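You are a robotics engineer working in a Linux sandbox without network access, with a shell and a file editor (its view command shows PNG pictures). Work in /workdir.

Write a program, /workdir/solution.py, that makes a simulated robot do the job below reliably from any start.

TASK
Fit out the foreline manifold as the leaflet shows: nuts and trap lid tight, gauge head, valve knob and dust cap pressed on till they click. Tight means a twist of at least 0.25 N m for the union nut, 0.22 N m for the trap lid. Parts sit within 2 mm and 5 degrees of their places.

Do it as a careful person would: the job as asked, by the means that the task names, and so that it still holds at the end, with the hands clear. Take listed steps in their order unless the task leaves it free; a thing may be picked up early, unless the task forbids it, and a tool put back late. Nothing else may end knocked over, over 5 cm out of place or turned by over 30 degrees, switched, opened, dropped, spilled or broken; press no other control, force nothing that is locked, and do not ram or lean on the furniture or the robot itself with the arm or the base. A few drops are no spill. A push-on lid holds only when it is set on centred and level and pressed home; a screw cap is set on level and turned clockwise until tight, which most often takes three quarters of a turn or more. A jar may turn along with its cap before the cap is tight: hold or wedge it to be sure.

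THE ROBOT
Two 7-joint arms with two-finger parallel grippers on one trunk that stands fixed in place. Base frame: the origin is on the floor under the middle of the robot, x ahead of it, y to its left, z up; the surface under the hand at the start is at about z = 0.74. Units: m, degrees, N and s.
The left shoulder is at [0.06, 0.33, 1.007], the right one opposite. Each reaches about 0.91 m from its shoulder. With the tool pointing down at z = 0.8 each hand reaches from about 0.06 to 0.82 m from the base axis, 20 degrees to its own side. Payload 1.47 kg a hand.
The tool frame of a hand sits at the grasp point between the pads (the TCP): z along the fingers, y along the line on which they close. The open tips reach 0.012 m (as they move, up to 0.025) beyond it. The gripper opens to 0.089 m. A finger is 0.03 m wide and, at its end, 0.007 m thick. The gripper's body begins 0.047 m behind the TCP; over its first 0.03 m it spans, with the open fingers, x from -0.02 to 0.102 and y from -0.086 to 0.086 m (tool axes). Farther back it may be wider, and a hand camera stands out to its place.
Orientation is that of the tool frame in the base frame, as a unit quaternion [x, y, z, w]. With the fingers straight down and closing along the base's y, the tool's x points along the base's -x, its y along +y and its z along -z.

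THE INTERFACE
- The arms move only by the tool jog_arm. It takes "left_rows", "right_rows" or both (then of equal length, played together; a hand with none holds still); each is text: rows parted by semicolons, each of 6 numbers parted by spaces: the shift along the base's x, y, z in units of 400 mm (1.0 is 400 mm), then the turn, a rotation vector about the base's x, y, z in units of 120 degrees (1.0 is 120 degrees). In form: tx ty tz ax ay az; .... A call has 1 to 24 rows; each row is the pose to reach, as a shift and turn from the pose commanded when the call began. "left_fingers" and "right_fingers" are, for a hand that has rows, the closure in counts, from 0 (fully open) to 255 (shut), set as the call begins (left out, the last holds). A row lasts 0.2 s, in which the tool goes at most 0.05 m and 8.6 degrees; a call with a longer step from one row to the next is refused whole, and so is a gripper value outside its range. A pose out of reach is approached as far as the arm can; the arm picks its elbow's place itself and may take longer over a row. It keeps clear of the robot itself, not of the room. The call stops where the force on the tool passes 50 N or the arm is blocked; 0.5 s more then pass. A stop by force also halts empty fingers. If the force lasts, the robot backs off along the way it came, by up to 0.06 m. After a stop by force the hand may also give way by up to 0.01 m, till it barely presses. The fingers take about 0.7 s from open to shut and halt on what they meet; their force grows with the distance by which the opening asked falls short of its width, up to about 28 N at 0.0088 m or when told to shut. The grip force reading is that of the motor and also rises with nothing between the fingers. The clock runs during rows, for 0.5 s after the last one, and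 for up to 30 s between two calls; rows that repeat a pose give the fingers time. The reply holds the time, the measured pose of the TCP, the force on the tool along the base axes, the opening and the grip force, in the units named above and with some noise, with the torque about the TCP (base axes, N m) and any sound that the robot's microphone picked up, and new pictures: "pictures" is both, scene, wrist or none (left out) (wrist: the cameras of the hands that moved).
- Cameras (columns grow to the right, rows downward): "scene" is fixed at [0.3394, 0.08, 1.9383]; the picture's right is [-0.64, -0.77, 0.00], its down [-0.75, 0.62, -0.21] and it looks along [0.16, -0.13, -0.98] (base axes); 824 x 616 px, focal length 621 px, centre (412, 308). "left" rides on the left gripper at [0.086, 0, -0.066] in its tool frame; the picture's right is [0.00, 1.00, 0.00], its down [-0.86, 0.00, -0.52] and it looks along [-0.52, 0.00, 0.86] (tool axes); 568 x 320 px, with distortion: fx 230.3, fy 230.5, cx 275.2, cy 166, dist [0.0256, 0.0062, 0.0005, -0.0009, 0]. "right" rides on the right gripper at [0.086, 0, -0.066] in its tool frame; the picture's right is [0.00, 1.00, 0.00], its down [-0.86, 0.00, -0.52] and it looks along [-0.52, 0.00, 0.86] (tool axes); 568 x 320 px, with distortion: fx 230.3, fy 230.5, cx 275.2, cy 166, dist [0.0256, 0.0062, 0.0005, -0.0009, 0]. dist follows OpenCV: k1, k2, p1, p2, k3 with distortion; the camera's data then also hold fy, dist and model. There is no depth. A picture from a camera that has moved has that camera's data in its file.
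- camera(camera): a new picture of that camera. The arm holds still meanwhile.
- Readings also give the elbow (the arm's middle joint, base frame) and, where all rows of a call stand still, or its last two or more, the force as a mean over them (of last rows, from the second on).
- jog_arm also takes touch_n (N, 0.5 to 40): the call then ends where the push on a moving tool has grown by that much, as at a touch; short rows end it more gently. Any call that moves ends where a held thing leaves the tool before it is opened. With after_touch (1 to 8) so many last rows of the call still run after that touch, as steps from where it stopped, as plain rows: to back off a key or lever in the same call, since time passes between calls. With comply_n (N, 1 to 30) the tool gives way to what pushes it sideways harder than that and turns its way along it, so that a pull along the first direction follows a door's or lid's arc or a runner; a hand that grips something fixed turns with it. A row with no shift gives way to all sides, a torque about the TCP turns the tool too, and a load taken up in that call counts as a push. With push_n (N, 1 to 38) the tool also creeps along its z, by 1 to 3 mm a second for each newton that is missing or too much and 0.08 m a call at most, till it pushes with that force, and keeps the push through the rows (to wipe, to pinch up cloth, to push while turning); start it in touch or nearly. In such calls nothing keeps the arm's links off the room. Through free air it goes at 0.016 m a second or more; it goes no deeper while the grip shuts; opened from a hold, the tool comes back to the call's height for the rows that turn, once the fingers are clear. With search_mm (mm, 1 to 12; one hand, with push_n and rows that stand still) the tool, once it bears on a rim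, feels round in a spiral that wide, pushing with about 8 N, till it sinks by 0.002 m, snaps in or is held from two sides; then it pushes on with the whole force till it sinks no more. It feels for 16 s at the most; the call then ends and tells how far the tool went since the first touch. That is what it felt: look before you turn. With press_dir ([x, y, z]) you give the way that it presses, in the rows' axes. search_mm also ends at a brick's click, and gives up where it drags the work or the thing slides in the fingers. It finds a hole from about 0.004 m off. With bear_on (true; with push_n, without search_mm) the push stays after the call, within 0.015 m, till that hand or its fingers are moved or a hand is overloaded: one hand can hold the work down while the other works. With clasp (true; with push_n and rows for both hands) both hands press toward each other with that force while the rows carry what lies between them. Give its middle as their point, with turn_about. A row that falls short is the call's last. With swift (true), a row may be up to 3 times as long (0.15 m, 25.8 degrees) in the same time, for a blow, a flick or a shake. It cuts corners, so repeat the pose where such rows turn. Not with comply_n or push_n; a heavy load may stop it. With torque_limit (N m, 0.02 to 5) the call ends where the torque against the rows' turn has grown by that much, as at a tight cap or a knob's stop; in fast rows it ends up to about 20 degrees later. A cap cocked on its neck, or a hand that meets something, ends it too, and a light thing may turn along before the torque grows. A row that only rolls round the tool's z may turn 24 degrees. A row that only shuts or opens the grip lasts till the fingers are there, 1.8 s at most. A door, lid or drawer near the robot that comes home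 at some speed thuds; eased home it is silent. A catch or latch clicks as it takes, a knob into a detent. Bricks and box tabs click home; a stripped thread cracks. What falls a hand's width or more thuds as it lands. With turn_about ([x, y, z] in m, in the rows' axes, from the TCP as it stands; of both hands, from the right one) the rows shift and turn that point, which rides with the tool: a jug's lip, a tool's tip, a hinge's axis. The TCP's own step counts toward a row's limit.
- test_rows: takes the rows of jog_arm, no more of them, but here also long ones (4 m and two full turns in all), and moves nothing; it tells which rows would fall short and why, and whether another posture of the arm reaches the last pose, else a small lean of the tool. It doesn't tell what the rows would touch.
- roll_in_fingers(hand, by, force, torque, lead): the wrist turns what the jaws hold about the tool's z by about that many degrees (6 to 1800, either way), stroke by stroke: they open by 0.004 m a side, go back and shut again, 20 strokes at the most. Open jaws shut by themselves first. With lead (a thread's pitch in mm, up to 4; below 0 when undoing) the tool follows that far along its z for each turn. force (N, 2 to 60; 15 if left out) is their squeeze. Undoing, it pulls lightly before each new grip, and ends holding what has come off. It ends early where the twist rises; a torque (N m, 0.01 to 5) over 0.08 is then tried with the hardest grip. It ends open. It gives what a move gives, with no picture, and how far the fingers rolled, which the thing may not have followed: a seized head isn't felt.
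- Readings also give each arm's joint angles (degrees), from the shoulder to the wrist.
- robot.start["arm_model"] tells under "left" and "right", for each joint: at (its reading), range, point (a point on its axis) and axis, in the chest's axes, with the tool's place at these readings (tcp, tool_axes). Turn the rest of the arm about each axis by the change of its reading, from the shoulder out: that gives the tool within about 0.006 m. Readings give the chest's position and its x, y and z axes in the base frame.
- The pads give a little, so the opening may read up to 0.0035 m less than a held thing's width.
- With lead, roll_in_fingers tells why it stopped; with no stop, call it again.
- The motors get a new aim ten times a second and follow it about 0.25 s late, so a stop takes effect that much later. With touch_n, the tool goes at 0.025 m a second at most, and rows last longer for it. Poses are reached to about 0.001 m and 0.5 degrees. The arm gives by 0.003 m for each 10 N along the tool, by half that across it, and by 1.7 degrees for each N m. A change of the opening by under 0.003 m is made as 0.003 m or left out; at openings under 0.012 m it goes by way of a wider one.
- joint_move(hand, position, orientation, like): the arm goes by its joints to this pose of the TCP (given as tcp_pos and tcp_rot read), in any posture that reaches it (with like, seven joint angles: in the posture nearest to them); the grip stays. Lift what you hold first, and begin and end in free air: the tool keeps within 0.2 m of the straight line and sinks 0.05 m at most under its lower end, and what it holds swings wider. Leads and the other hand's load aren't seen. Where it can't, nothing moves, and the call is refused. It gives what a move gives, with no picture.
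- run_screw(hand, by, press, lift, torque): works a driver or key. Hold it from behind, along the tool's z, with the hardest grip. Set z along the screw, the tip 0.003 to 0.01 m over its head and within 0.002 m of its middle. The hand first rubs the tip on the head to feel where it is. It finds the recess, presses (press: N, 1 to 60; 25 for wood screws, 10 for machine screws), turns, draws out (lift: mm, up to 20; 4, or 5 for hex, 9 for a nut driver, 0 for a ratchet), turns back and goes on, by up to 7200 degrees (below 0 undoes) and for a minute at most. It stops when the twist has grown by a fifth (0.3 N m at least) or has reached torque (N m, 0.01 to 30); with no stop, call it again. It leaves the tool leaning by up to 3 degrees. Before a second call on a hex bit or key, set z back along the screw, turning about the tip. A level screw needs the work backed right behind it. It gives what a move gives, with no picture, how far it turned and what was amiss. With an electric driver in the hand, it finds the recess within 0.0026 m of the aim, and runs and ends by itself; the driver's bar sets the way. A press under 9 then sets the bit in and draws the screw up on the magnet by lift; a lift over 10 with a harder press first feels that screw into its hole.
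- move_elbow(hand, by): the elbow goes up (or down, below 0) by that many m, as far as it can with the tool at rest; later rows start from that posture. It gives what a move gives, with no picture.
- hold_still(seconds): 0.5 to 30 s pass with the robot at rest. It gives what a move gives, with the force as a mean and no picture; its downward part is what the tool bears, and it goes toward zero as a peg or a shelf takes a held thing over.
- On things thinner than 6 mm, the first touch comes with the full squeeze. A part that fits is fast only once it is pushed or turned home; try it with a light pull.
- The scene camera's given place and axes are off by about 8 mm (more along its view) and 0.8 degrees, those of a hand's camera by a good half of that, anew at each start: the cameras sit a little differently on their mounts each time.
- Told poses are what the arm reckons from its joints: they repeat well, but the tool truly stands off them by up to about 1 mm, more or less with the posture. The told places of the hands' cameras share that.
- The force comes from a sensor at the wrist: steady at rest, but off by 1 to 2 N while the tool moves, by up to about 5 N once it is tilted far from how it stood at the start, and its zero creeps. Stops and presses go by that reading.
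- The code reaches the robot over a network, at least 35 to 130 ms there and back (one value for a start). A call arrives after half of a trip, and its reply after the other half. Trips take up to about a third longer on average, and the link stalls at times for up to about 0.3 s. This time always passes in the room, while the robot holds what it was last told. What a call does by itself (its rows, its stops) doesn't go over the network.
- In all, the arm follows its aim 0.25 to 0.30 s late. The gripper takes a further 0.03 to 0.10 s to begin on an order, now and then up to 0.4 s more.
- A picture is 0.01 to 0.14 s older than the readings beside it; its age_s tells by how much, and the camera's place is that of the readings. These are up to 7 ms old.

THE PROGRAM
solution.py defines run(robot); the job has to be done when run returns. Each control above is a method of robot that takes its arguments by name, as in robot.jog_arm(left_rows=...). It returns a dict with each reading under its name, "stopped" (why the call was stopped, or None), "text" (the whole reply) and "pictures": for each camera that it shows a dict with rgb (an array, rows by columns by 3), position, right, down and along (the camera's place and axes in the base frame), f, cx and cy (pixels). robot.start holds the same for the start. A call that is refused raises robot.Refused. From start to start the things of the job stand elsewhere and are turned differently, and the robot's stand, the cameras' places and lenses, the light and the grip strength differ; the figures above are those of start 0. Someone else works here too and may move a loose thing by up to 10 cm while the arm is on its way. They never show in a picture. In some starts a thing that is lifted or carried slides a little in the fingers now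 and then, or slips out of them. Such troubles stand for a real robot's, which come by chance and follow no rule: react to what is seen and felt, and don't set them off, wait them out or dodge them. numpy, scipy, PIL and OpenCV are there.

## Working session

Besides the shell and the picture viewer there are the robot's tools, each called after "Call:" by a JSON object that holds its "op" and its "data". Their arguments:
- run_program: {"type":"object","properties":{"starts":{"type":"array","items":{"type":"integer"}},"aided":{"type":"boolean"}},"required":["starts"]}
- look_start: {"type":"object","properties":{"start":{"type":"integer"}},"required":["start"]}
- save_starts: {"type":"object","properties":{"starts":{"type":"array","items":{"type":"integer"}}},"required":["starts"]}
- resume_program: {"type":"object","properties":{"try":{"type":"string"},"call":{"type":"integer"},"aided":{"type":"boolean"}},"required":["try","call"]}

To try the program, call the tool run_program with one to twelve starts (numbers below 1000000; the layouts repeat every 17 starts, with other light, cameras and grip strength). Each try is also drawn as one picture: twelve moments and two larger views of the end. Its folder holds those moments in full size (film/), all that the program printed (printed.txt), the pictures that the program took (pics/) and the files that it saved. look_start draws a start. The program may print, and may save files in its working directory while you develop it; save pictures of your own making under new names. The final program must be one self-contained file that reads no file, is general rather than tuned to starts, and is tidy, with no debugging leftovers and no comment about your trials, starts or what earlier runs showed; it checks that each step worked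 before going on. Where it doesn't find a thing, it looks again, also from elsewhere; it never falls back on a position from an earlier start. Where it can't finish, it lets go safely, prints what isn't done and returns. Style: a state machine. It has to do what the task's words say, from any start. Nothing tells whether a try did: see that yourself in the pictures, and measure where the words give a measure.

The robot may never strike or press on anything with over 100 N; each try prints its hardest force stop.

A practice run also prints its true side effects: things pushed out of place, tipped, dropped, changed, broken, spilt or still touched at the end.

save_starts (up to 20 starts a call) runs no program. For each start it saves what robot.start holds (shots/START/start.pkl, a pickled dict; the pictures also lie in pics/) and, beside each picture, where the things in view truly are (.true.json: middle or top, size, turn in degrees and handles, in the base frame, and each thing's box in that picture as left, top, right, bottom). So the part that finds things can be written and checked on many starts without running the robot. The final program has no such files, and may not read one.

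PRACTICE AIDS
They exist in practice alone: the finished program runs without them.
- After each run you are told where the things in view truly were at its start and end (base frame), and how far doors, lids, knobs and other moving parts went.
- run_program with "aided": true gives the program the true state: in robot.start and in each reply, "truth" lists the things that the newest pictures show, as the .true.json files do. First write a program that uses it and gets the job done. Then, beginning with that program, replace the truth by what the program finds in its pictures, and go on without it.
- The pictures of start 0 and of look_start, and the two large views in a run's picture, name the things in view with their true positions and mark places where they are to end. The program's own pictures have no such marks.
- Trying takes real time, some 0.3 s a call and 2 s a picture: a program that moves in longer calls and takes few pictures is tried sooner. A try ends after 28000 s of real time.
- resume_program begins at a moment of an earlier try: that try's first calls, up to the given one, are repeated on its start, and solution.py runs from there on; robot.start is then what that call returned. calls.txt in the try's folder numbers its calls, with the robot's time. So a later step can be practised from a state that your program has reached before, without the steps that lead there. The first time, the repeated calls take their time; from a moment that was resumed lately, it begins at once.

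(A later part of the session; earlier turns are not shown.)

```bash
cd /workdir/dev; for s in 2 3 8; do r=../runs/016_start$s; [ $s = 8 ] && r=../runs/015_start8; grep -E "CHECK|STEM|SEAT|PRESSED" $r/log.txt | cut -c13-110 | head -50; echo; done | head -120
```

```text
SEAT drying cartridge [0. 0.] depth -33.7 [-0.4  0.3  0.4] [-0.17  0.06]
PRESSED drying cartridge depth -33.6 []
CHECK drying cartridge [-0.17 -0.32 -0.09] lean 0.2 q 0.62
SEAT large ring [0. 0.] depth -2.9 [-0.5  0.2  0.2] [0.5  0.07]
CHECK large ring [0.15 0.18 0.09] lean 0.7 q 0.69
SEAT small ring [0. 0.] depth -2.0 [-0.1 -0.5  0.8] [-0.04 -0.34]
CHECK small ring [-0.34  0.48  0.04] lean 0.9 q 0.70
SEAT small ring [0. 0.] depth -1.9 [0.  0.7 0.3] [ 0.21 -0.17]
CHECK small ring [ 0.3   0.04 -0.01] lean 0.9 q 0.70
SEAT small ring [0. 0.] depth -1.5 [-0.1 -0.2  0.7] [0.12 0.31]
CHECK small ring [-0.    0.47  0.12] lean 0.9 q 0.72
SEAT small ring [0. 0.] depth -2.1 [0.  0.  0.4] [0.5  0.25]
CHECK small ring [-0.01  0.32 -0.38] lean 3.0 q 0.61
SEAT gauge tube [0. 0.] depth 5.0 [ 0.2 -0.1  1.1] [-0.11 -0.54]
CHECK gauge tube [-0.4  -0.89 -0.2 ] lean 1.0 q 0.46
SEAT valve housing [0. 0.] depth 8.6 [0.4 0.2 1.9] [-0.52  0.23]
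SEAT valve housing [0.8 0. ] depth 5.8 [-0.1  0.   1.4] [ 0.62 -0.03]
CHECK valve housing [ 0.54  1.4  -0.18] lean 1.0 q 0.56
SEAT blanking stopper [0. 0.] depth 5.0 [ 0.  -0.1  0.8] [0.   0.35]
CHECK blanking stopper [-0.38  2.04 -0.16] lean 1.0 q 0.44
SEAT hose nozzle [0. 0.] depth 5.2 [-0.1  0.   0.7] [0.17 0.44]
CHECK hose nozzle [-0.13 -0.33 -0.05] lean 0.2 q 0.36
SEAT trap lid [0. 0.] depth -2.4 [0.4 0.  0.9] [-0.06  0.61]
CHECK trap lid [-0.08  0.28  0.06] lean 0.5 q 0.48
SEAT union nut [0. 0.] depth -1.7 [-0.3 -0.5  1.2] [0.06 0.29]
STEM gauge tube [-0.36  0.19  5.  ] 0.66
CHECK union nut [ 0.08  0.41 -0.2 ] lean 2.3 q 0.65
SEAT union nut [0. 0.] depth -2.8 [-1.1  1.2 -0.1] [-0.1   0.53]
STEM valve housing [0.21 0.42 5.  ] 0.7
CHECK union nut [-0.12  0.02  0.21] lean 0.6 q 0.63
SEAT union nut [0. 0.] depth -2.1 [0.5 0.1 0.6] [0.17 0.15]
STEM blanking stopper [0.03 0.36 5.  ] 0.54
CHECK union nut [-0.06  0.3   0.09] lean 1.1 q 0.61
SEAT union nut [0. 0.] depth -1.9 [-0.3  0.6  0.4] [ 0.05 -0.26]
STEM hose nozzle [-0.29  0.78  5.  ] 0.49
CHECK union nut [ 0.11  0.39 -0.15] lean 2.5 q 0.62
SEAT gauge head [0. 0.] depth 51.3 [ 3.1 -1.7  0.7] [-0.24  0.12]
PRESSED gauge head depth 46.6 ['heard: snap']
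CHECK gauge head [-0.22 -0.26  0.59] lean 0.3 q 0.58
SEAT valve knob [0. 0.] depth 48.1 [0.  0.4 0.1] [-0.72 -0.57]
SEAT valve knob [0.8 0. ] depth 48.2 [-0.9 -0.7 -0.1] [0.29 0.56]
SEAT valve knob [0.  0.8] depth 40.9 [ 0.4 -3.7  1.1] [0.24 1.02]
PRESSED valve knob depth 41.7 ['heard: snap']
CHECK valve knob [ 0.42  0.85 -0.26] lean 0.6 q 0.66
SEAT dust cap [0. 0.] depth 34.8 [-1.7 -1.8 -0.2] [-0.1   0.14]
PRESSED dust cap depth 35.8 ['heard: snap']
CHECK dust cap [-0.43  0.43  0.24] lean 0.6 q 0.73

SEAT drying cartridge [0. 0.] depth -33.6 [0.  0.6 0.4] [-0.42 -0.12]
PRESSED drying cartridge depth -33.6 []
CHECK drying cartridge [-0.   -0.31 -0.04] lean 0.1 q 0.63
SEAT small ring [0. 0.] depth -1.8 [0.1 0.2 1. ] [0.51 0.21]
CHECK small ring [ 0.17  0.38 -0.16] lean 0.5 q 0.70
SEAT small ring [0. 0.] depth -2.7 [0.  0.2 1.1] [0.29 0.57]
CHECK small ring [ 0.31  0.02 -0.08] lean 0.6 q 0.72
SEAT small ring [0. 0.] depth -3.1 [ 0.3 -0.2  0.4] [0.04 0.02]
CHECK small ring [ 0.31  0.21 -0.16] lean 0.3 q 0.65
SEAT large ring [0. 0.] depth -2.1 [0.9 0.2 1.1] [0.3 0.4]
CHECK large ring [ 0.57 -0.07 -0.2 ] lean 0.5 q 0.72
SEAT small ring [0. 0.] depth -2.2 [ 0.  -0.3  0.6] [-0.1  -0.34]
CHECK small ring [ 0.03 -0.57 -0.3 ] lean 0.7 q 0.67
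SEAT blanking stopper [0. 0.] depth 4.8 [0.4 0.3 1.1] [0.53 0.06]
CHECK blanking stopper [ 0.44  0.14 -0.45] lean 1.3 q 0.55
SEAT valve housing [0. 0.] depth 5.2 [0.3 0.1 1.5] [ 0.04 -0.13]
CHECK valve housing [ 0.1  -1.21 -0.13] lean 1.2 q 0.67
SEAT hose nozzle [0. 0.] depth 4.7 [-0.2 -0.4  0.9] [ 0.46 -0.09]
CHECK hose nozzle [ 0.5  -0.24  0.03] lean 0.4 q 0.41
SEAT gauge tube [0. 0.] depth 4.9 [ 0.3 -0.3  1.3] [ 0.04 -0.57]
CHECK gauge tube [ 0.13 -0.3  -0.16] lean 0.3 q 0.65
SEAT union nut [0. 0.] depth -1.0 [-0.1 -0.3  0.9] [0.46 0.04]
STEM gauge tube [ 0.07 -0.21  5.  ] 0.66
CHECK union nut [-0.12 -0.09  0.2 ] lean 0.6 q 0.64
SEAT union nut [0. 0.] depth -2.4 [-0.2 -0.3  1.2] [-0.2  -0.36]
STEM valve housing [-0.1  -1.65  5.  ] 0.68
CHECK union nut [-0.23 -0.07 -0.04] lean 0.4 q 0.65
SEAT union nut [0. 0.] depth -2.6 [1.5 2.2 0.7] [-0.01  1.02]
STEM blanking stopper [ 1.34 -0.47  5.  ] 0.58
CHECK union nut [0.08 0.1  0.  ] lean 0.9 q 0.62
SEAT union nut [0. 0.] depth -2.8 [-0.5  0.3 -0.2] [-0.37 -0.1 ]
STEM hose nozzle [ 0.64 -0.64  5.  ] 0.51
CHECK union nut [-0.2  -0.19 -0.26] lean 1.0 q 0.60
SEAT trap lid [0. 0.] depth -2.9 [ 0.8 -0.3  1. ] [0.33 0.24]
CHECK trap lid [ 0.42 -0.13  0.07] lean 0.2 q 0.51
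SEAT valve knob [0. 0.] depth 42.3 [-0.1 -0.2  1.2] [-0.02 -0.98]
PRESSED valve knob depth 41.9 ['heard: snap']
CHECK valve knob [-0.25 -1.01 -0.35] lean 0.6 q 0.65
SEAT gauge head [0. 0.] depth 50.8 [0.1 0.3 1. ] [-0.31  0.57]
PRESSED gauge head depth 44.7 ['heard: snap']
CHECK gauge head [-0.63  0.62 -0.29] lean 0.3 q 0.59
SEAT dust cap [0. 0.] depth 34.7 [0.3 1.6 2. ] [ 0.21 -0.62]
PRESSED dust cap depth 35.8 ['heard: snap']
CHECK dust cap [0.54 0.04 0.1 ] lean 0.3 q 0.72

SEAT gauge head [0. 0.] depth 51.1 [ 1.5  2.7 -0.4] [0.59 1.28]
PRESSED gauge head depth 46.9 ['heard: snap']
CHECK gauge head [-0.11  1.87  0.42] lean 0.9 q 0.53
SEAT valve knob [0. 0.] depth 43.3 [0.7 0.  0.5] [ 0.28 -0.18]
PRESSED valve knob depth 41.8 ['heard: snap']
CHECK valve knob [-0.54  0.86 -0.24] lean 1.0 q 0.64
SEAT dust cap [0. 0.] depth 35.7 [0.  0.5 0.8] [ 0.37 -0.36]
PRESSED dust cap depth 35.6 ['heard: snap']
CHECK dust cap [-0.08  0.79 -0.15] lean 0.3 q 0.74
```

```bash
cd /workdir/dev; grep -hE "SEAT|PRESSED" ../runs/01[456]*/log.txt | sed -E 's/^ *[0-9]+ +[0-9.]+ //; s/\[[^]]*\]//g' | awk '{k=$1" "$2" "$3; v[k]=v[k]" "$5} END{for(k in v) print k":"v[k]}' | sort; grep -B14 "SEAT valve knob \[0. 0.\] depth 48.1" ../runs/016_start2/log.txt | cut -c1-120; grep -B12 "SEAT gauge head" ../runs/016_start2/log.txt | cut -c1-120; grep -A14 "SEAT drying" ../runs/016_start2/log.txt | cut -c1-120
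```

```text
PRESSED drying cartridge: -33.5 -33.7 -33.8 -33.7 -33.7 -33.7 -33.6 -33.6 -33.7 -33.6
PRESSED dust cap: 35.6 35.8 35.8
PRESSED gauge head: 46.9 46.6 44.7
PRESSED valve knob: 41.8 41.7 41.9
SEAT blanking stopper: 5.1 4.8 8.1 8.2 8.3 8.2 8.1 8.2 8.4 5.4 5.5 5.0 4.8 5.2 5.1
SEAT drying cartridge: -32.1 -32.1 -32.2 -34.0 -33.7 -34.5 -33.7 -33.6 -2.4 -1.8 -34.0 -34.0
SEAT dust cap: 35.7 34.8 34.7
SEAT gauge head: 56.8 56.5 55.5 56.2 55.7 56.7 56.2 55.4 56.5 56.6 55.6 57.0 56.6 56.6 56.5 57.1 56.4 55.9 57.0 57.1 57.1 55.6 56.2 55.7 55.7 56.3 56.7 56.6 55.6 56.7 56.0 56.7 55.9 56.5 56.1 55.5 56.2 56.6 56.1 56.3 56.1 56.1 56.6 56.6 56.5 55.8 56.5 56.7 56.7 56.5 56.5 55.9 56.7 56.4 56.2 55.5 56.6 55.3 55.9 56.3 56.4 56.3 55.8 56.1 56.2 56.2 55.6 55.6 55.6 56.3 56.3 56.2 56.4 55.5 56.3 56.4 56.3 55.7 55.9 55.9 57.1 56.8 57.0 57.0 57.0 56.6 56.6 56.2 56.1 56.6 55.7 56.8 56.9 56.8 56.2 56.0 57.2 56.6 56.9 56.7 55.7 56.6 56.3 56.5 55.8 56.3 56.0 56.3 56.6 56.4 56.5 56.4 55.6 56.7 56.8 56.3 56.1 56.0 56.8 56.9 57.3 51.1 51.3 50.8
SEAT gauge tube: 5.5 7.9 8.0 7.8 6.7 6.8 8.3 7.8 7.9 5.9 5.0 4.9 6.2
SEAT hose nozzle: 4.8 4.4 5.1 4.8 5.2 4.7 5.2 5.1
SEAT large ring: -3.3 -3.0 -3.2 -0.4 -0.3 -0.2 -0.7 -0.5 -0.5 -0.5 -0.9 -0.8 -2.1 -2.9 -2.9 -2.1 0.1 -0.0 -0.1 -0.0 -1.0 0.1 0.1 -0.1 -2.1 -2.8
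SEAT small ring: -2.4 -2.6 -2.0 -0.8 -1.6 -2.2 -1.8 -2.9 -1.9 -2.4 -2.4 -2.4 -0.7 -0.5 -0.5 -1.8 -3.0 0.2 0.1 0.1 0.1 -1.2 0.1 -0.0 -0.1 -0.0 -1.9 -0.9 -0.1 -0.4 -1.5 -2.7 -2.1 -1.7 -2.5 -2.0 -1.9 -1.5 -2.1 -1.8 -2.7 -3.1 -2.2 0.4 0.3 0.3 -2.2 -2.1 -2.3 -1.4 -0.9 -2.2 -1.7 -1.9 -1.0 -2.0 -1.0 -0.7 -0.7 -0.9 -0.7 -0.7 -0.6 -0.7 -0.9 -0.9 -1.0 -0.3 -0.5 -0.3 -1.5
SEAT trap lid: -2.6 -2.4 -2.9 -2.9
SEAT union nut: -2.3 -2.2 -2.6 -1.6 -1.2 9.2 8.5 8.5 8.5 8.3 8.2 8.1 8.0 7.7 7.5 7.2 9.3 8.6 8.3 8.2 8.1 8.1 8.2 8.0 8.0 1.0 0.7 -1.3 -2.2 11.2 11.4 11.4 11.4 11.4 11.4 11.4 11.2 11.3 11.4 11.4 -1.7 -2.8 -2.1 -1.9 -1.0 -2.4 -2.6 -2.8 -1.0 1.0 3.0 1.6 1.7 2.0 1.8 2.0 1.7 1.7 1.6 -2.9 -1.8 -2.2 -2.1
SEAT valve housing: 5.5 5.1 5.0 5.0 8.6 5.8 5.2 5.0 5.0
SEAT valve knob: 43.3 48.1 48.2 40.9 42.3
 746 1174.2 STATE take valve knob on the vent port left
 749 1180.0 LEVEL 0.7403 [0.  0.2 0.3] [-0.     -0.0002 -0.0045]
 752 1182.9 HELD valve knob w 0.0332 x -0.55 y -0.06 0.63
 752 1182.9 STATE carry valve knob on the vent port left
 755 1187.7 SLID [[-0.22, 0.35], [-0.24, 0.47]] shift 0.25 q 0.64 0.61
 755 1187.7 STATE seat valve knob on the vent port left
 758 1191.7 PUSH [ 0.   0.2 -0.2] [-0.3 -0.2 -9.3] [0. 0. 0.] []
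 759 1192.4 PUSH [-1.6  1.2  3.4] [-0.4 -0.1 -9.4] [-0.3 -0.  -2.1] []
 760 1193.2 PUSH [-1.2  1.3  5.9] [-0.2 -0.3 -9.2] [-0.5 -0.2 -3.9] []
 761 1193.9 PUSH [-1.7  2.9  9.1] [-0.3 -0.2 -9.1] [-0.8 -0.1 -5.8] []
 762 1194.7 PUSH [-3.2  3.6 12. ] [-0.3 -0.2 -9.1] [-1.2  0.1 -7.8] []
 763 1195.5 PUSH [-2.7  3.5 14.6] [-0.2 -0.3 -9.1] [-1.6  0.3 -9.8] []
 764 1196.2 PUSH [-3.7  3.9 17. ] [-0.3 -0.  -8.4] [ -2.2   0.8 -11.1] []
 765 1197.0 PUSH [-3.8  2.8 19.2] [-0.1  0.6 -7.7] [ -2.6   1.8 -12.4] []
 766 1198.3 SEAT valve knob [0. 0.] depth 48.1 [0.  0.4 0.1] [-0.72 -0.57]
 708 1133.2 STATE carry gauge head on the gauge port left
 711 1137.5 SLID [[-0.13, 0.85], [-0.06, 1.08]] shift 0.55 q 0.42 0.53
 711 1137.5 STATE seat gauge head on the gauge port left
 714 1141.5 PUSH [ 0.1 -0.3  0.7] [-0.8  0.1 -9.4] [0. 0. 0.] []
 715 1142.2 PUSH [ 1.1 -1.   1.9] [-0.  -0.  -9.3] [ 0.3 -0.1 -1.9] []
 716 1143.0 PUSH [ 0.6 -0.6  6. ] [-0.3 -0.2 -8.8] [ 0.1 -0.4 -3.4] []
 717 1143.8 PUSH [-0.3 -0.6  7.1] [-0.2  0.4 -8. ] [ 0.1 -0.  -4.6] []
 718 1144.7 PUSH [-1.9  0.4  9.8] [-0.5  0.2 -6.7] [-0.3 -0.1 -5.3] []
 719 1145.4 PUSH [-0.8  0.7 12.1] [-0.3  0.3 -6.4] [-0.7  0.1 -7. ] []
 720 1146.2 PUSH [-2.1  0.1 13.5] [-0.3  0.1 -6.2] [-1.   0.2 -8.8] []
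 721 1146.9 PUSH [-2.9  2.  16.9] [-0.3  0.2 -5.7] [ -1.4   0.3 -10.3] []
 722 1147.7 PUSH [-2.7  1.5 19.7] [-0.1  0.1 -5.3] [ -1.7   0.6 -11.9] []
 723 1149.0 SEAT gauge head [0. 0.] depth 51.3 [ 3.1 -1.7  0.7] [-0.24  0.12]
 128  191.3 SEAT drying cartridge [0. 0.] depth -33.7 [-0.4  0.3  0.4] [-0.17  0.06]
 129  192.3 STATE press drying cartridge on the trap port left
 133  197.2 PUSH [-0.1 -0.6  0.6] [ 0.2 -0.  -4.6] [0. 0. 0.] []
 134  198.0 PUSH [-0.5 -0.3  2.4] [-0.   0.1 -4.6] [-0.1  0.  -1.5] []
 135  198.8 PUSH [-3.1  0.4  6.7] [ 0.2 -0.  -4.6] [-0.  -0.1 -3. ] []
 136  199.5 PUSH [-4.7  0.8 10.9] [-0.2  0.1 -4.4] [-0.7  0.1 -4.3] []
 137  200.3 PUSH [-3.3  1.4 11.5] [-0.1  0.1 -4.4] [-1.3  0.2 -5.8] []
 138  201.1 PUSH [-2.3  0.9 12.2] [-0.  -0.1 -4.4] [-1.7  0.3 -7.3] []
 139  201.8 PUSH [-3.7  1.4 15.7] [-0.  -0.1 -4.4] [-2.   0.3 -8.8] []
 140  203.2 PRESSED drying cartridge depth -33.6 []
 141  204.3 STATE check drying cartridge on the trap port left
 144  207.4 CHECK drying cartridge [-0.17 -0.32 -0.09] lean 0.2 q 0.62
 144  207.4 PRINT done: drying cartridge on the trap port
 144  207.4 STATE choose drying cartridge on the trap port left
 144  207.4 CHOSE large ring on the trap port left [0.4141 0.4219 0.74  ] yaw 95 tilt 0 clr 38.9 cost 3.8  
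```

```bash
cd /workdir/dev; for r in 015_start8 016_start2 016_start3; do grep -A3 -E "STATE seat (valve knob|dust cap|drying)" ../runs/$r/log.txt | cut -c1-110; done; grep -A12 "SEAT valve knob \[0.8" ../runs/016_start2/log.txt | cut -c1-110; grep -h -B12 -E "SEAT drying cartridge .* depth -(2.4|1.8)" ../runs/016*/log.txt | cut -c1-110 | head -30
```

```text
 685 1142.1 STATE seat valve knob on the vent port left
 689 1147.4 PUSH [0.  0.5 0.9] [ 0.2 -0.6 -9.4] [0. 0. 0.] []
 690 1148.3 PUSH [-0.5  1.7  4.2] [-0.  -0.4 -9.5] [-0.1 -0.1 -2.1] []
 691 1149.1 PUSH [-1.7  2.6  7. ] [-0.  -0.4 -9.5] [-0.2 -0.1 -4.1] []
--
 741 1211.5 STATE seat dust cap on the pump port right
 746 1219.2 PUSH [0.1 0.3 0.7] [-0.3  0.3 -0.9] [0. 0. 0.] []
 747 1220.0 PUSH [-0.1 -1.1  4.2] [-0.2  0.3 -0.9] [-0.1  0.2 -2. ] []
 748 1220.9 PUSH [-3.3 -3.5  9.6] [-0.3  0.3 -0.8] [-0.3  0.3 -3.9] []
 102  168.9 STATE seat drying cartridge on the trap port left
 105  173.2 PUSH [ 0.  -0.3  0.7] [ -0.6  -0.4 -32.9] [0. 0. 0.] []
 106  174.0 PUSH [0.5 1.6 4. ] [ -1.   -0.3 -32.9] [-0.8 -0.2 -2. ] []
 107  174.8 PUSH [-0.2  0.7  6.9] [ -1.   -0.2 -32.4] [-1.3 -0.1 -3.5] []
--
 755 1187.7 STATE seat valve knob on the vent port left
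 758 1191.7 PUSH [ 0.   0.2 -0.2] [-0.3 -0.2 -9.3] [0. 0. 0.] []
 759 1192.4 PUSH [-1.6  1.2  3.4] [-0.4 -0.1 -9.4] [-0.3 -0.  -2.1] []
 760 1193.2 PUSH [-1.2  1.3  5.9] [-0.2 -0.3 -9.2] [-0.5 -0.2 -3.9] []
--
 827 1263.4 STATE seat dust cap on the pump port left
 832 1270.5 PUSH [-0.2 -2.1  0.3] [-0.   0.1 -1.7] [0. 0. 0.] []
 833 1271.3 PUSH [-0.9 -0.5  3.3] [-0.2  0.2 -1.7] [-0.2 -0.1 -2. ] []
 834 1272.0 PUSH [-1.1 -0.2  5.6] [-0.3  0.2 -1.6] [-0.6 -0.1 -3.9] []
  96  171.4 STATE seat drying cartridge on the trap port left
  99  175.9 PUSH [ 0.2 -0.1  0.8] [  0.3   0.3 -32.7] [0. 0. 0.] []
 100  176.7 PUSH [-2.   0.5  3.6] [ -0.2   0.5 -32.6] [-0.3  0.3 -1.9] []
 101  177.6 PUSH [ 0.1 -0.7  3.7] [ -0.4   0.3 -32.1] [-0.8  0.5 -3.4] []
--
 789 1386.3 STATE seat valve knob on the vent port right
 792 1392.0 PUSH [ 0.  -0.1  1.4] [-0.2 -0.6 -2.1] [0. 0. 0.] []
 793 1392.9 PUSH [0.1 0.6 3.5] [-0.2 -0.4 -2. ] [-0.1 -0.2 -1.9] []
 794 1393.7 PUSH [-1.1 -0.3  6.3] [-0.4 -0.4 -2. ] [-0.4 -0.3 -3.9] []
--
 921 1563.8 STATE seat dust cap on the pump port right
 926 1571.4 PUSH [-0.2 -0.1  0.4] [ 0.1 -0.3 -2. ] [0. 0. 0.] []
 927 1572.2 PUSH [-1.2 -0.6  3.3] [ 0.1 -0.1 -1.8] [ 0.  -0.  -1.8] []
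 928 1573.1 PUSH [-2.5 -0.1  6.4] [ 0.   0.1 -1.8] [-0.1  0.1 -3.8] []
 777 1208.8 SEAT valve knob [0.8 0. ] depth 48.2 [-0.9 -0.7 -0.1] [0.29 0.56]
 781 1213.7 PUSH [-0.1 -2.3  0.6] [-0.3  0.4 -5.5] [0. 0. 0.] []
 782 1214.5 PUSH [ 0.6 -3.2  1.1] [ 0.   0.4 -5. ] [ 0.1 -0.1 -1.5] []
 783 1215.2 PUSH [-2.  -2.   3.3] [-0.2  0.6 -2.8] [ 0.  -0.  -1.3] []
 784 1216.0 PUSH [-1.2 -2.5  4.1] [-0.1  0.6 -2.7] [-0.2  0.1 -3.2] []
 785 1216.8 PUSH [-2.5 -1.7  7.4] [-0.1  0.6 -2.6] [-0.4  0.1 -5.1] []
 786 1217.5 PUSH [-4.1 -0.7 10.5] [-0.2  0.7 -2.1] [-0.8  0.3 -6.6] []
 787 1218.3 PUSH [-4.1 -0.8 13.3] [-0.2  0.7 -1.9] [-1.4  0.6 -8.4] []
 788 1219.0 PUSH [-3.5  0.5 16.2] [-0.2  0.6 -1.6] [ -2.    0.8 -10.1] []
 789 1219.8 PUSH [-4.8 -0.3 17.9] [-0.2  0.6 -1.5] [ -2.5   1.2 -12. ] []
 790 1220.6 PUSH [-2.7 -0.2 18.9] [ 0.   0.1 -0.4] [ -3.    1.  -12.9] []
 791 1221.9 SEAT valve knob [0.  0.8] depth 40.9 [ 0.4 -3.7  1.1] [0.24 1.02]
 792 1222.9 STATE press valve knob on the vent port left
  66  124.2 STATE carry drying cartridge on the trap port left
  69  130.3 SLID [[-0.33, -0.6], [-0.46, -0.66]] shift 0.39 q 0.49 0.43
  69  130.3 STATE seat drying cartridge on the trap port left
  72  134.9 PUSH [-0.7  0.6  0.1] [  0.2   0.2 -33.3] [0. 0. 0.] []
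  73  135.7 PUSH [-4.7  0.8  3.7] [  0.2   0.3 -33.4] [ 0.   0.3 -2.1] []
  74  136.5 PUSH [-2.9 -0.3  4.7] [  0.5   0.5 -33.2] [-0.1  0.8 -3.9] []
  75  137.3 PUSH [-5.5  0.5  7.4] [  0.3   0.5 -33.3] [-0.4  1.  -6. ] []
  76  138.2 PUSH [-5.3 -0.2  9.4] [  0.6   0.5 -33.1] [-0.6  1.4 -7.8] []
  77  139.0 PUSH [-6.7  0.2 12.1] [  0.8   0.6 -32.8] [-0.7  1.8 -9.5] []
  78  139.8 PUSH [-7.5 -0.3 14.5] [  1.    0.6 -32.7] [ -0.8   2.2 -11.4] []
  79  140.7 PUSH [-8.5 -0.1 17.2] [  1.    0.6 -32.6] [ -1.2   2.5 -13.3] []
  80  141.5 PUSH [-10.5   0.3  20. ] [  1.    0.6 -32.6] [ -1.6   2.9 -15.3] []
  81  143.7 SEAT drying cartridge [0. 0.] depth -2.4 [ 0.4  0.5 -0.4] [-1.12 -0.43]
  85  149.0 PUSH [-0.3  0.2  0.5] [  0.4   0.2 -34. ] [0. 0. 0.] []
  86  149.8 PUSH [-3.5  0.5  4.2] [  0.2   0.3 -34. ] [-0.   0.2 -2. ] []
  87  150.7 PUSH [-5.5  1.   6.7] [  0.4   0.2 -34. ] [-0.1  0.4 -4. ] []
  88  151.5 PUSH [-4.8  0.3  8.2] [  0.8   0.2 -33.8] [-0.2  0.6 -5.8] []
  89  152.3 PUSH [-7.7  0.6 11.7] [  0.7   0.3 -33.8] [-0.4  0.9 -7.8] []
  90  153.1 PUSH [-6.9  0.4 12.7] [  1.1   0.6 -33.6] [-0.5  1.4 -9.6] []
  91  154.0 PUSH [-7.6  0.1 15.1] [  1.3   0.8 -33.4] [ -0.5   2.1 -11.4] []
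  92  154.8 PUSH [-9.7 -0.7 18. ] [  1.1   0.8 -33.3] [ -0.8   2.6 -13.3] []
  93  155.6 PUSH [-10.3  -0.1  20.7] [  1.4   0.9 -33.2] [ -1.    3.1 -15.2] []
  94  157.1 SEAT drying cartridge [0.8 0. ] depth -1.8 [-1.8 -0.3 -2.4] [-0.7  -0.91]
```

```bash
cd /workdir/dev; grep -n "search_mm\|push_n\|comply" *.py src_v1/*.py | head; ls ../runs/016_start2/ckpt_* | tr '\n' ' '; grep -E "CHOSE" ../runs/016_start2/log.txt | cut -c1-130
```

```text
e3.py:28:        x.rel(h,[0,0,0],n=n,tag=k+'_push%d'%f,push_n=f,**kw); print('   ',k,'bottom at',pos()+off)
e3.py:40:    for i in range(4): own('nut',o,50,push_n=5,torque_limit=0.3)
e4.py:26:        x.rel(h,[0,0,0],n=n,tag=k+'_push%d'%f,push_n=f,**kw); print('   ',k,'bottom at',pos()+off)
e4.py:59:    for f in (15,22,30,37): x.rel(h,[0,0,0],n=4,tag='press%d'%f,push_n=f)
../runs/016_start2/ckpt_144.pkl ../runs/016_start2/ckpt_164.pkl ../runs/016_start2/ckpt_183.pkl ../runs/016_start2/ckpt_204.pkl ../runs/016_start2/ckpt_225.pkl ../runs/016_start2/ckpt_247.pkl ../runs/016_start2/ckpt_266.pkl ../runs/016_start2/ckpt_289.pkl ../runs/016_start2/ckpt_292.pkl ../runs/016_start2/ckpt_310.pkl ../runs/016_start2/ckpt_328.pkl ../runs/016_start2/ckpt_346.pkl ../runs/016_start2/ckpt_364.pkl ../runs/016_start2/ckpt_382.pkl ../runs/016_start2/ckpt_400.pkl ../runs/016_start2/ckpt_418.pkl ../runs/016_start2/ckpt_439.pkl ../runs/016_start2/ckpt_491.pkl ../runs/016_start2/ckpt_543.pkl ../runs/016_start2/ckpt_595.pkl ../runs/016_start2/ckpt_646.pkl ../runs/016_start2/ckpt_699.pkl ../runs/016_start2/ckpt_743.pkl ../runs/016_start2/ckpt_815.pkl ../runs/016_start2/ckpt_859.pkl ../runs/016_start2/ckpt_87.pkl   87  136.9 CHOSE drying cartridge on the trap port left [0.5837 0.3607 0.74  ] yaw 113 tilt 0 clr 20.0 cost 7.0  
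 144  207.4 CHOSE large ring on the trap port left [0.4141 0.4219 0.74  ] yaw 95 tilt 0 clr 38.9 cost 3.8  
 164  234.7 CHOSE small ring on the gauge port left [0.4278 0.2332 0.74  ] yaw 45 tilt 0 clr 14.5 cost 4.5  
 183  260.3 CHOSE small ring on the vent port left [0.6241 0.2342 0.74  ] yaw -130 tilt 0 clr 13.6 cost 6.4  
 204  291.9 CHOSE small ring on the spare port left [0.338  0.4886 0.74  ] yaw -80 tilt 0 clr 19.6 cost 3.8  
 225  321.3 CHOSE small ring on the pump port right [ 0.6418 -0.0776  0.74  ] yaw 153 tilt 0 clr 16.2 cost 8.9  
 247  362.4 CHOSE gauge tube on the gauge port right [ 0.4082 -0.1797  0.74  ] yaw 63 tilt 0 clr 16.7 cost 4.0  
 266  390.7 CHOSE valve housing on the vent port right [ 0.3382 -0.27    0.74  ] yaw 92 tilt 0 clr 19.6 cost 3.8  
 289  422.5 CHOSE blanking stopper on the spare port right [ 0.4569 -0.3077  0.74  ] yaw 93 tilt 0 clr 24.4 cost 3.8  
 292  427.3 CHOSE blanking stopper on the spare port right [ 0.3648 -0.3302  0.74  ] yaw 90 tilt 0 clr 18.0 cost 3.8  
 310  454.9 CHOSE blanking stopper on the spare port right [ 0.4802 -0.2452  0.74  ] yaw 91 tilt 0 clr 17.9 cost 3.8  
 328  481.2 CHOSE blanking stopper on the spare port right [ 0.4804 -0.2452  0.74  ] yaw 91 tilt 0 clr 38.5 cost 3.8  
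 346  507.8 CHOSE blanking stopper on the spare port right [ 0.4807 -0.2447  0.74  ] yaw 91 tilt 0 clr 38.2 cost 3.8  
 364  534.5 CHOSE blanking stopper on the spare port right [ 0.48   -0.2456  0.74  ] yaw 91 tilt 0 clr 38.7 cost 3.8  
 382  561.5 CHOSE blanking stopper on the spare port right [ 0.4801 -0.2453  0.74  ] yaw 91 tilt 0 clr 38.6 cost 3.8  
 400  587.8 CHOSE blanking stopper on the spare port right [ 0.36   -0.1102  0.74  ] yaw 86 tilt 0 clr 31.4 cost 3.8  
 418  610.8 CHOSE hose nozzle on the pump port right [0.6056 0.0752 0.74  ] yaw -33 tilt 0 clr 7.2 cost 10.8  
 439  642.2 CHOSE trap lid on the trap port left [ 0.5033 -0.1832  0.74  ] yaw -89 tilt 0 clr 22.2 cost 7.6  
 491  745.7 CHOSE union nut on the gauge port left [0.4049 0.1316 0.74  ] yaw -70 tilt 0 clr 22.0 cost 3.8  
 543  840.2 CHOSE union nut on the vent port left [0.287  0.1493 0.74  ] yaw -49 tilt 0 clr 16.1 cost 4.0  
 595  934.0 CHOSE union nut on the spare port left [0.3536 0.3331 0.74  ] yaw -69 tilt 0 clr 51.8 cost 3.8  
 646 1024.7 CHOSE union nut on the pump port left [0.5159 0.4975 0.74  ] yaw -90 tilt 0 clr 13.1 cost 4.7  
 699 1120.0 CHOSE gauge head on the gauge port left [ 0.3986 -0.0148  0.74  ] yaw -86 tilt 0 clr 30.8 cost 3.8  
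 743 1168.7 CHOSE valve knob on the vent port left [ 0.3412 -0.2053  0.74  ] yaw -92 tilt 0 clr 30.4 cost 3.8  
 815 1244.1 CHOSE dust cap on the pump port left [ 0.4505 -0.074   0.74  ] yaw -166 tilt 0 clr 15.5 cost 5.3  
```

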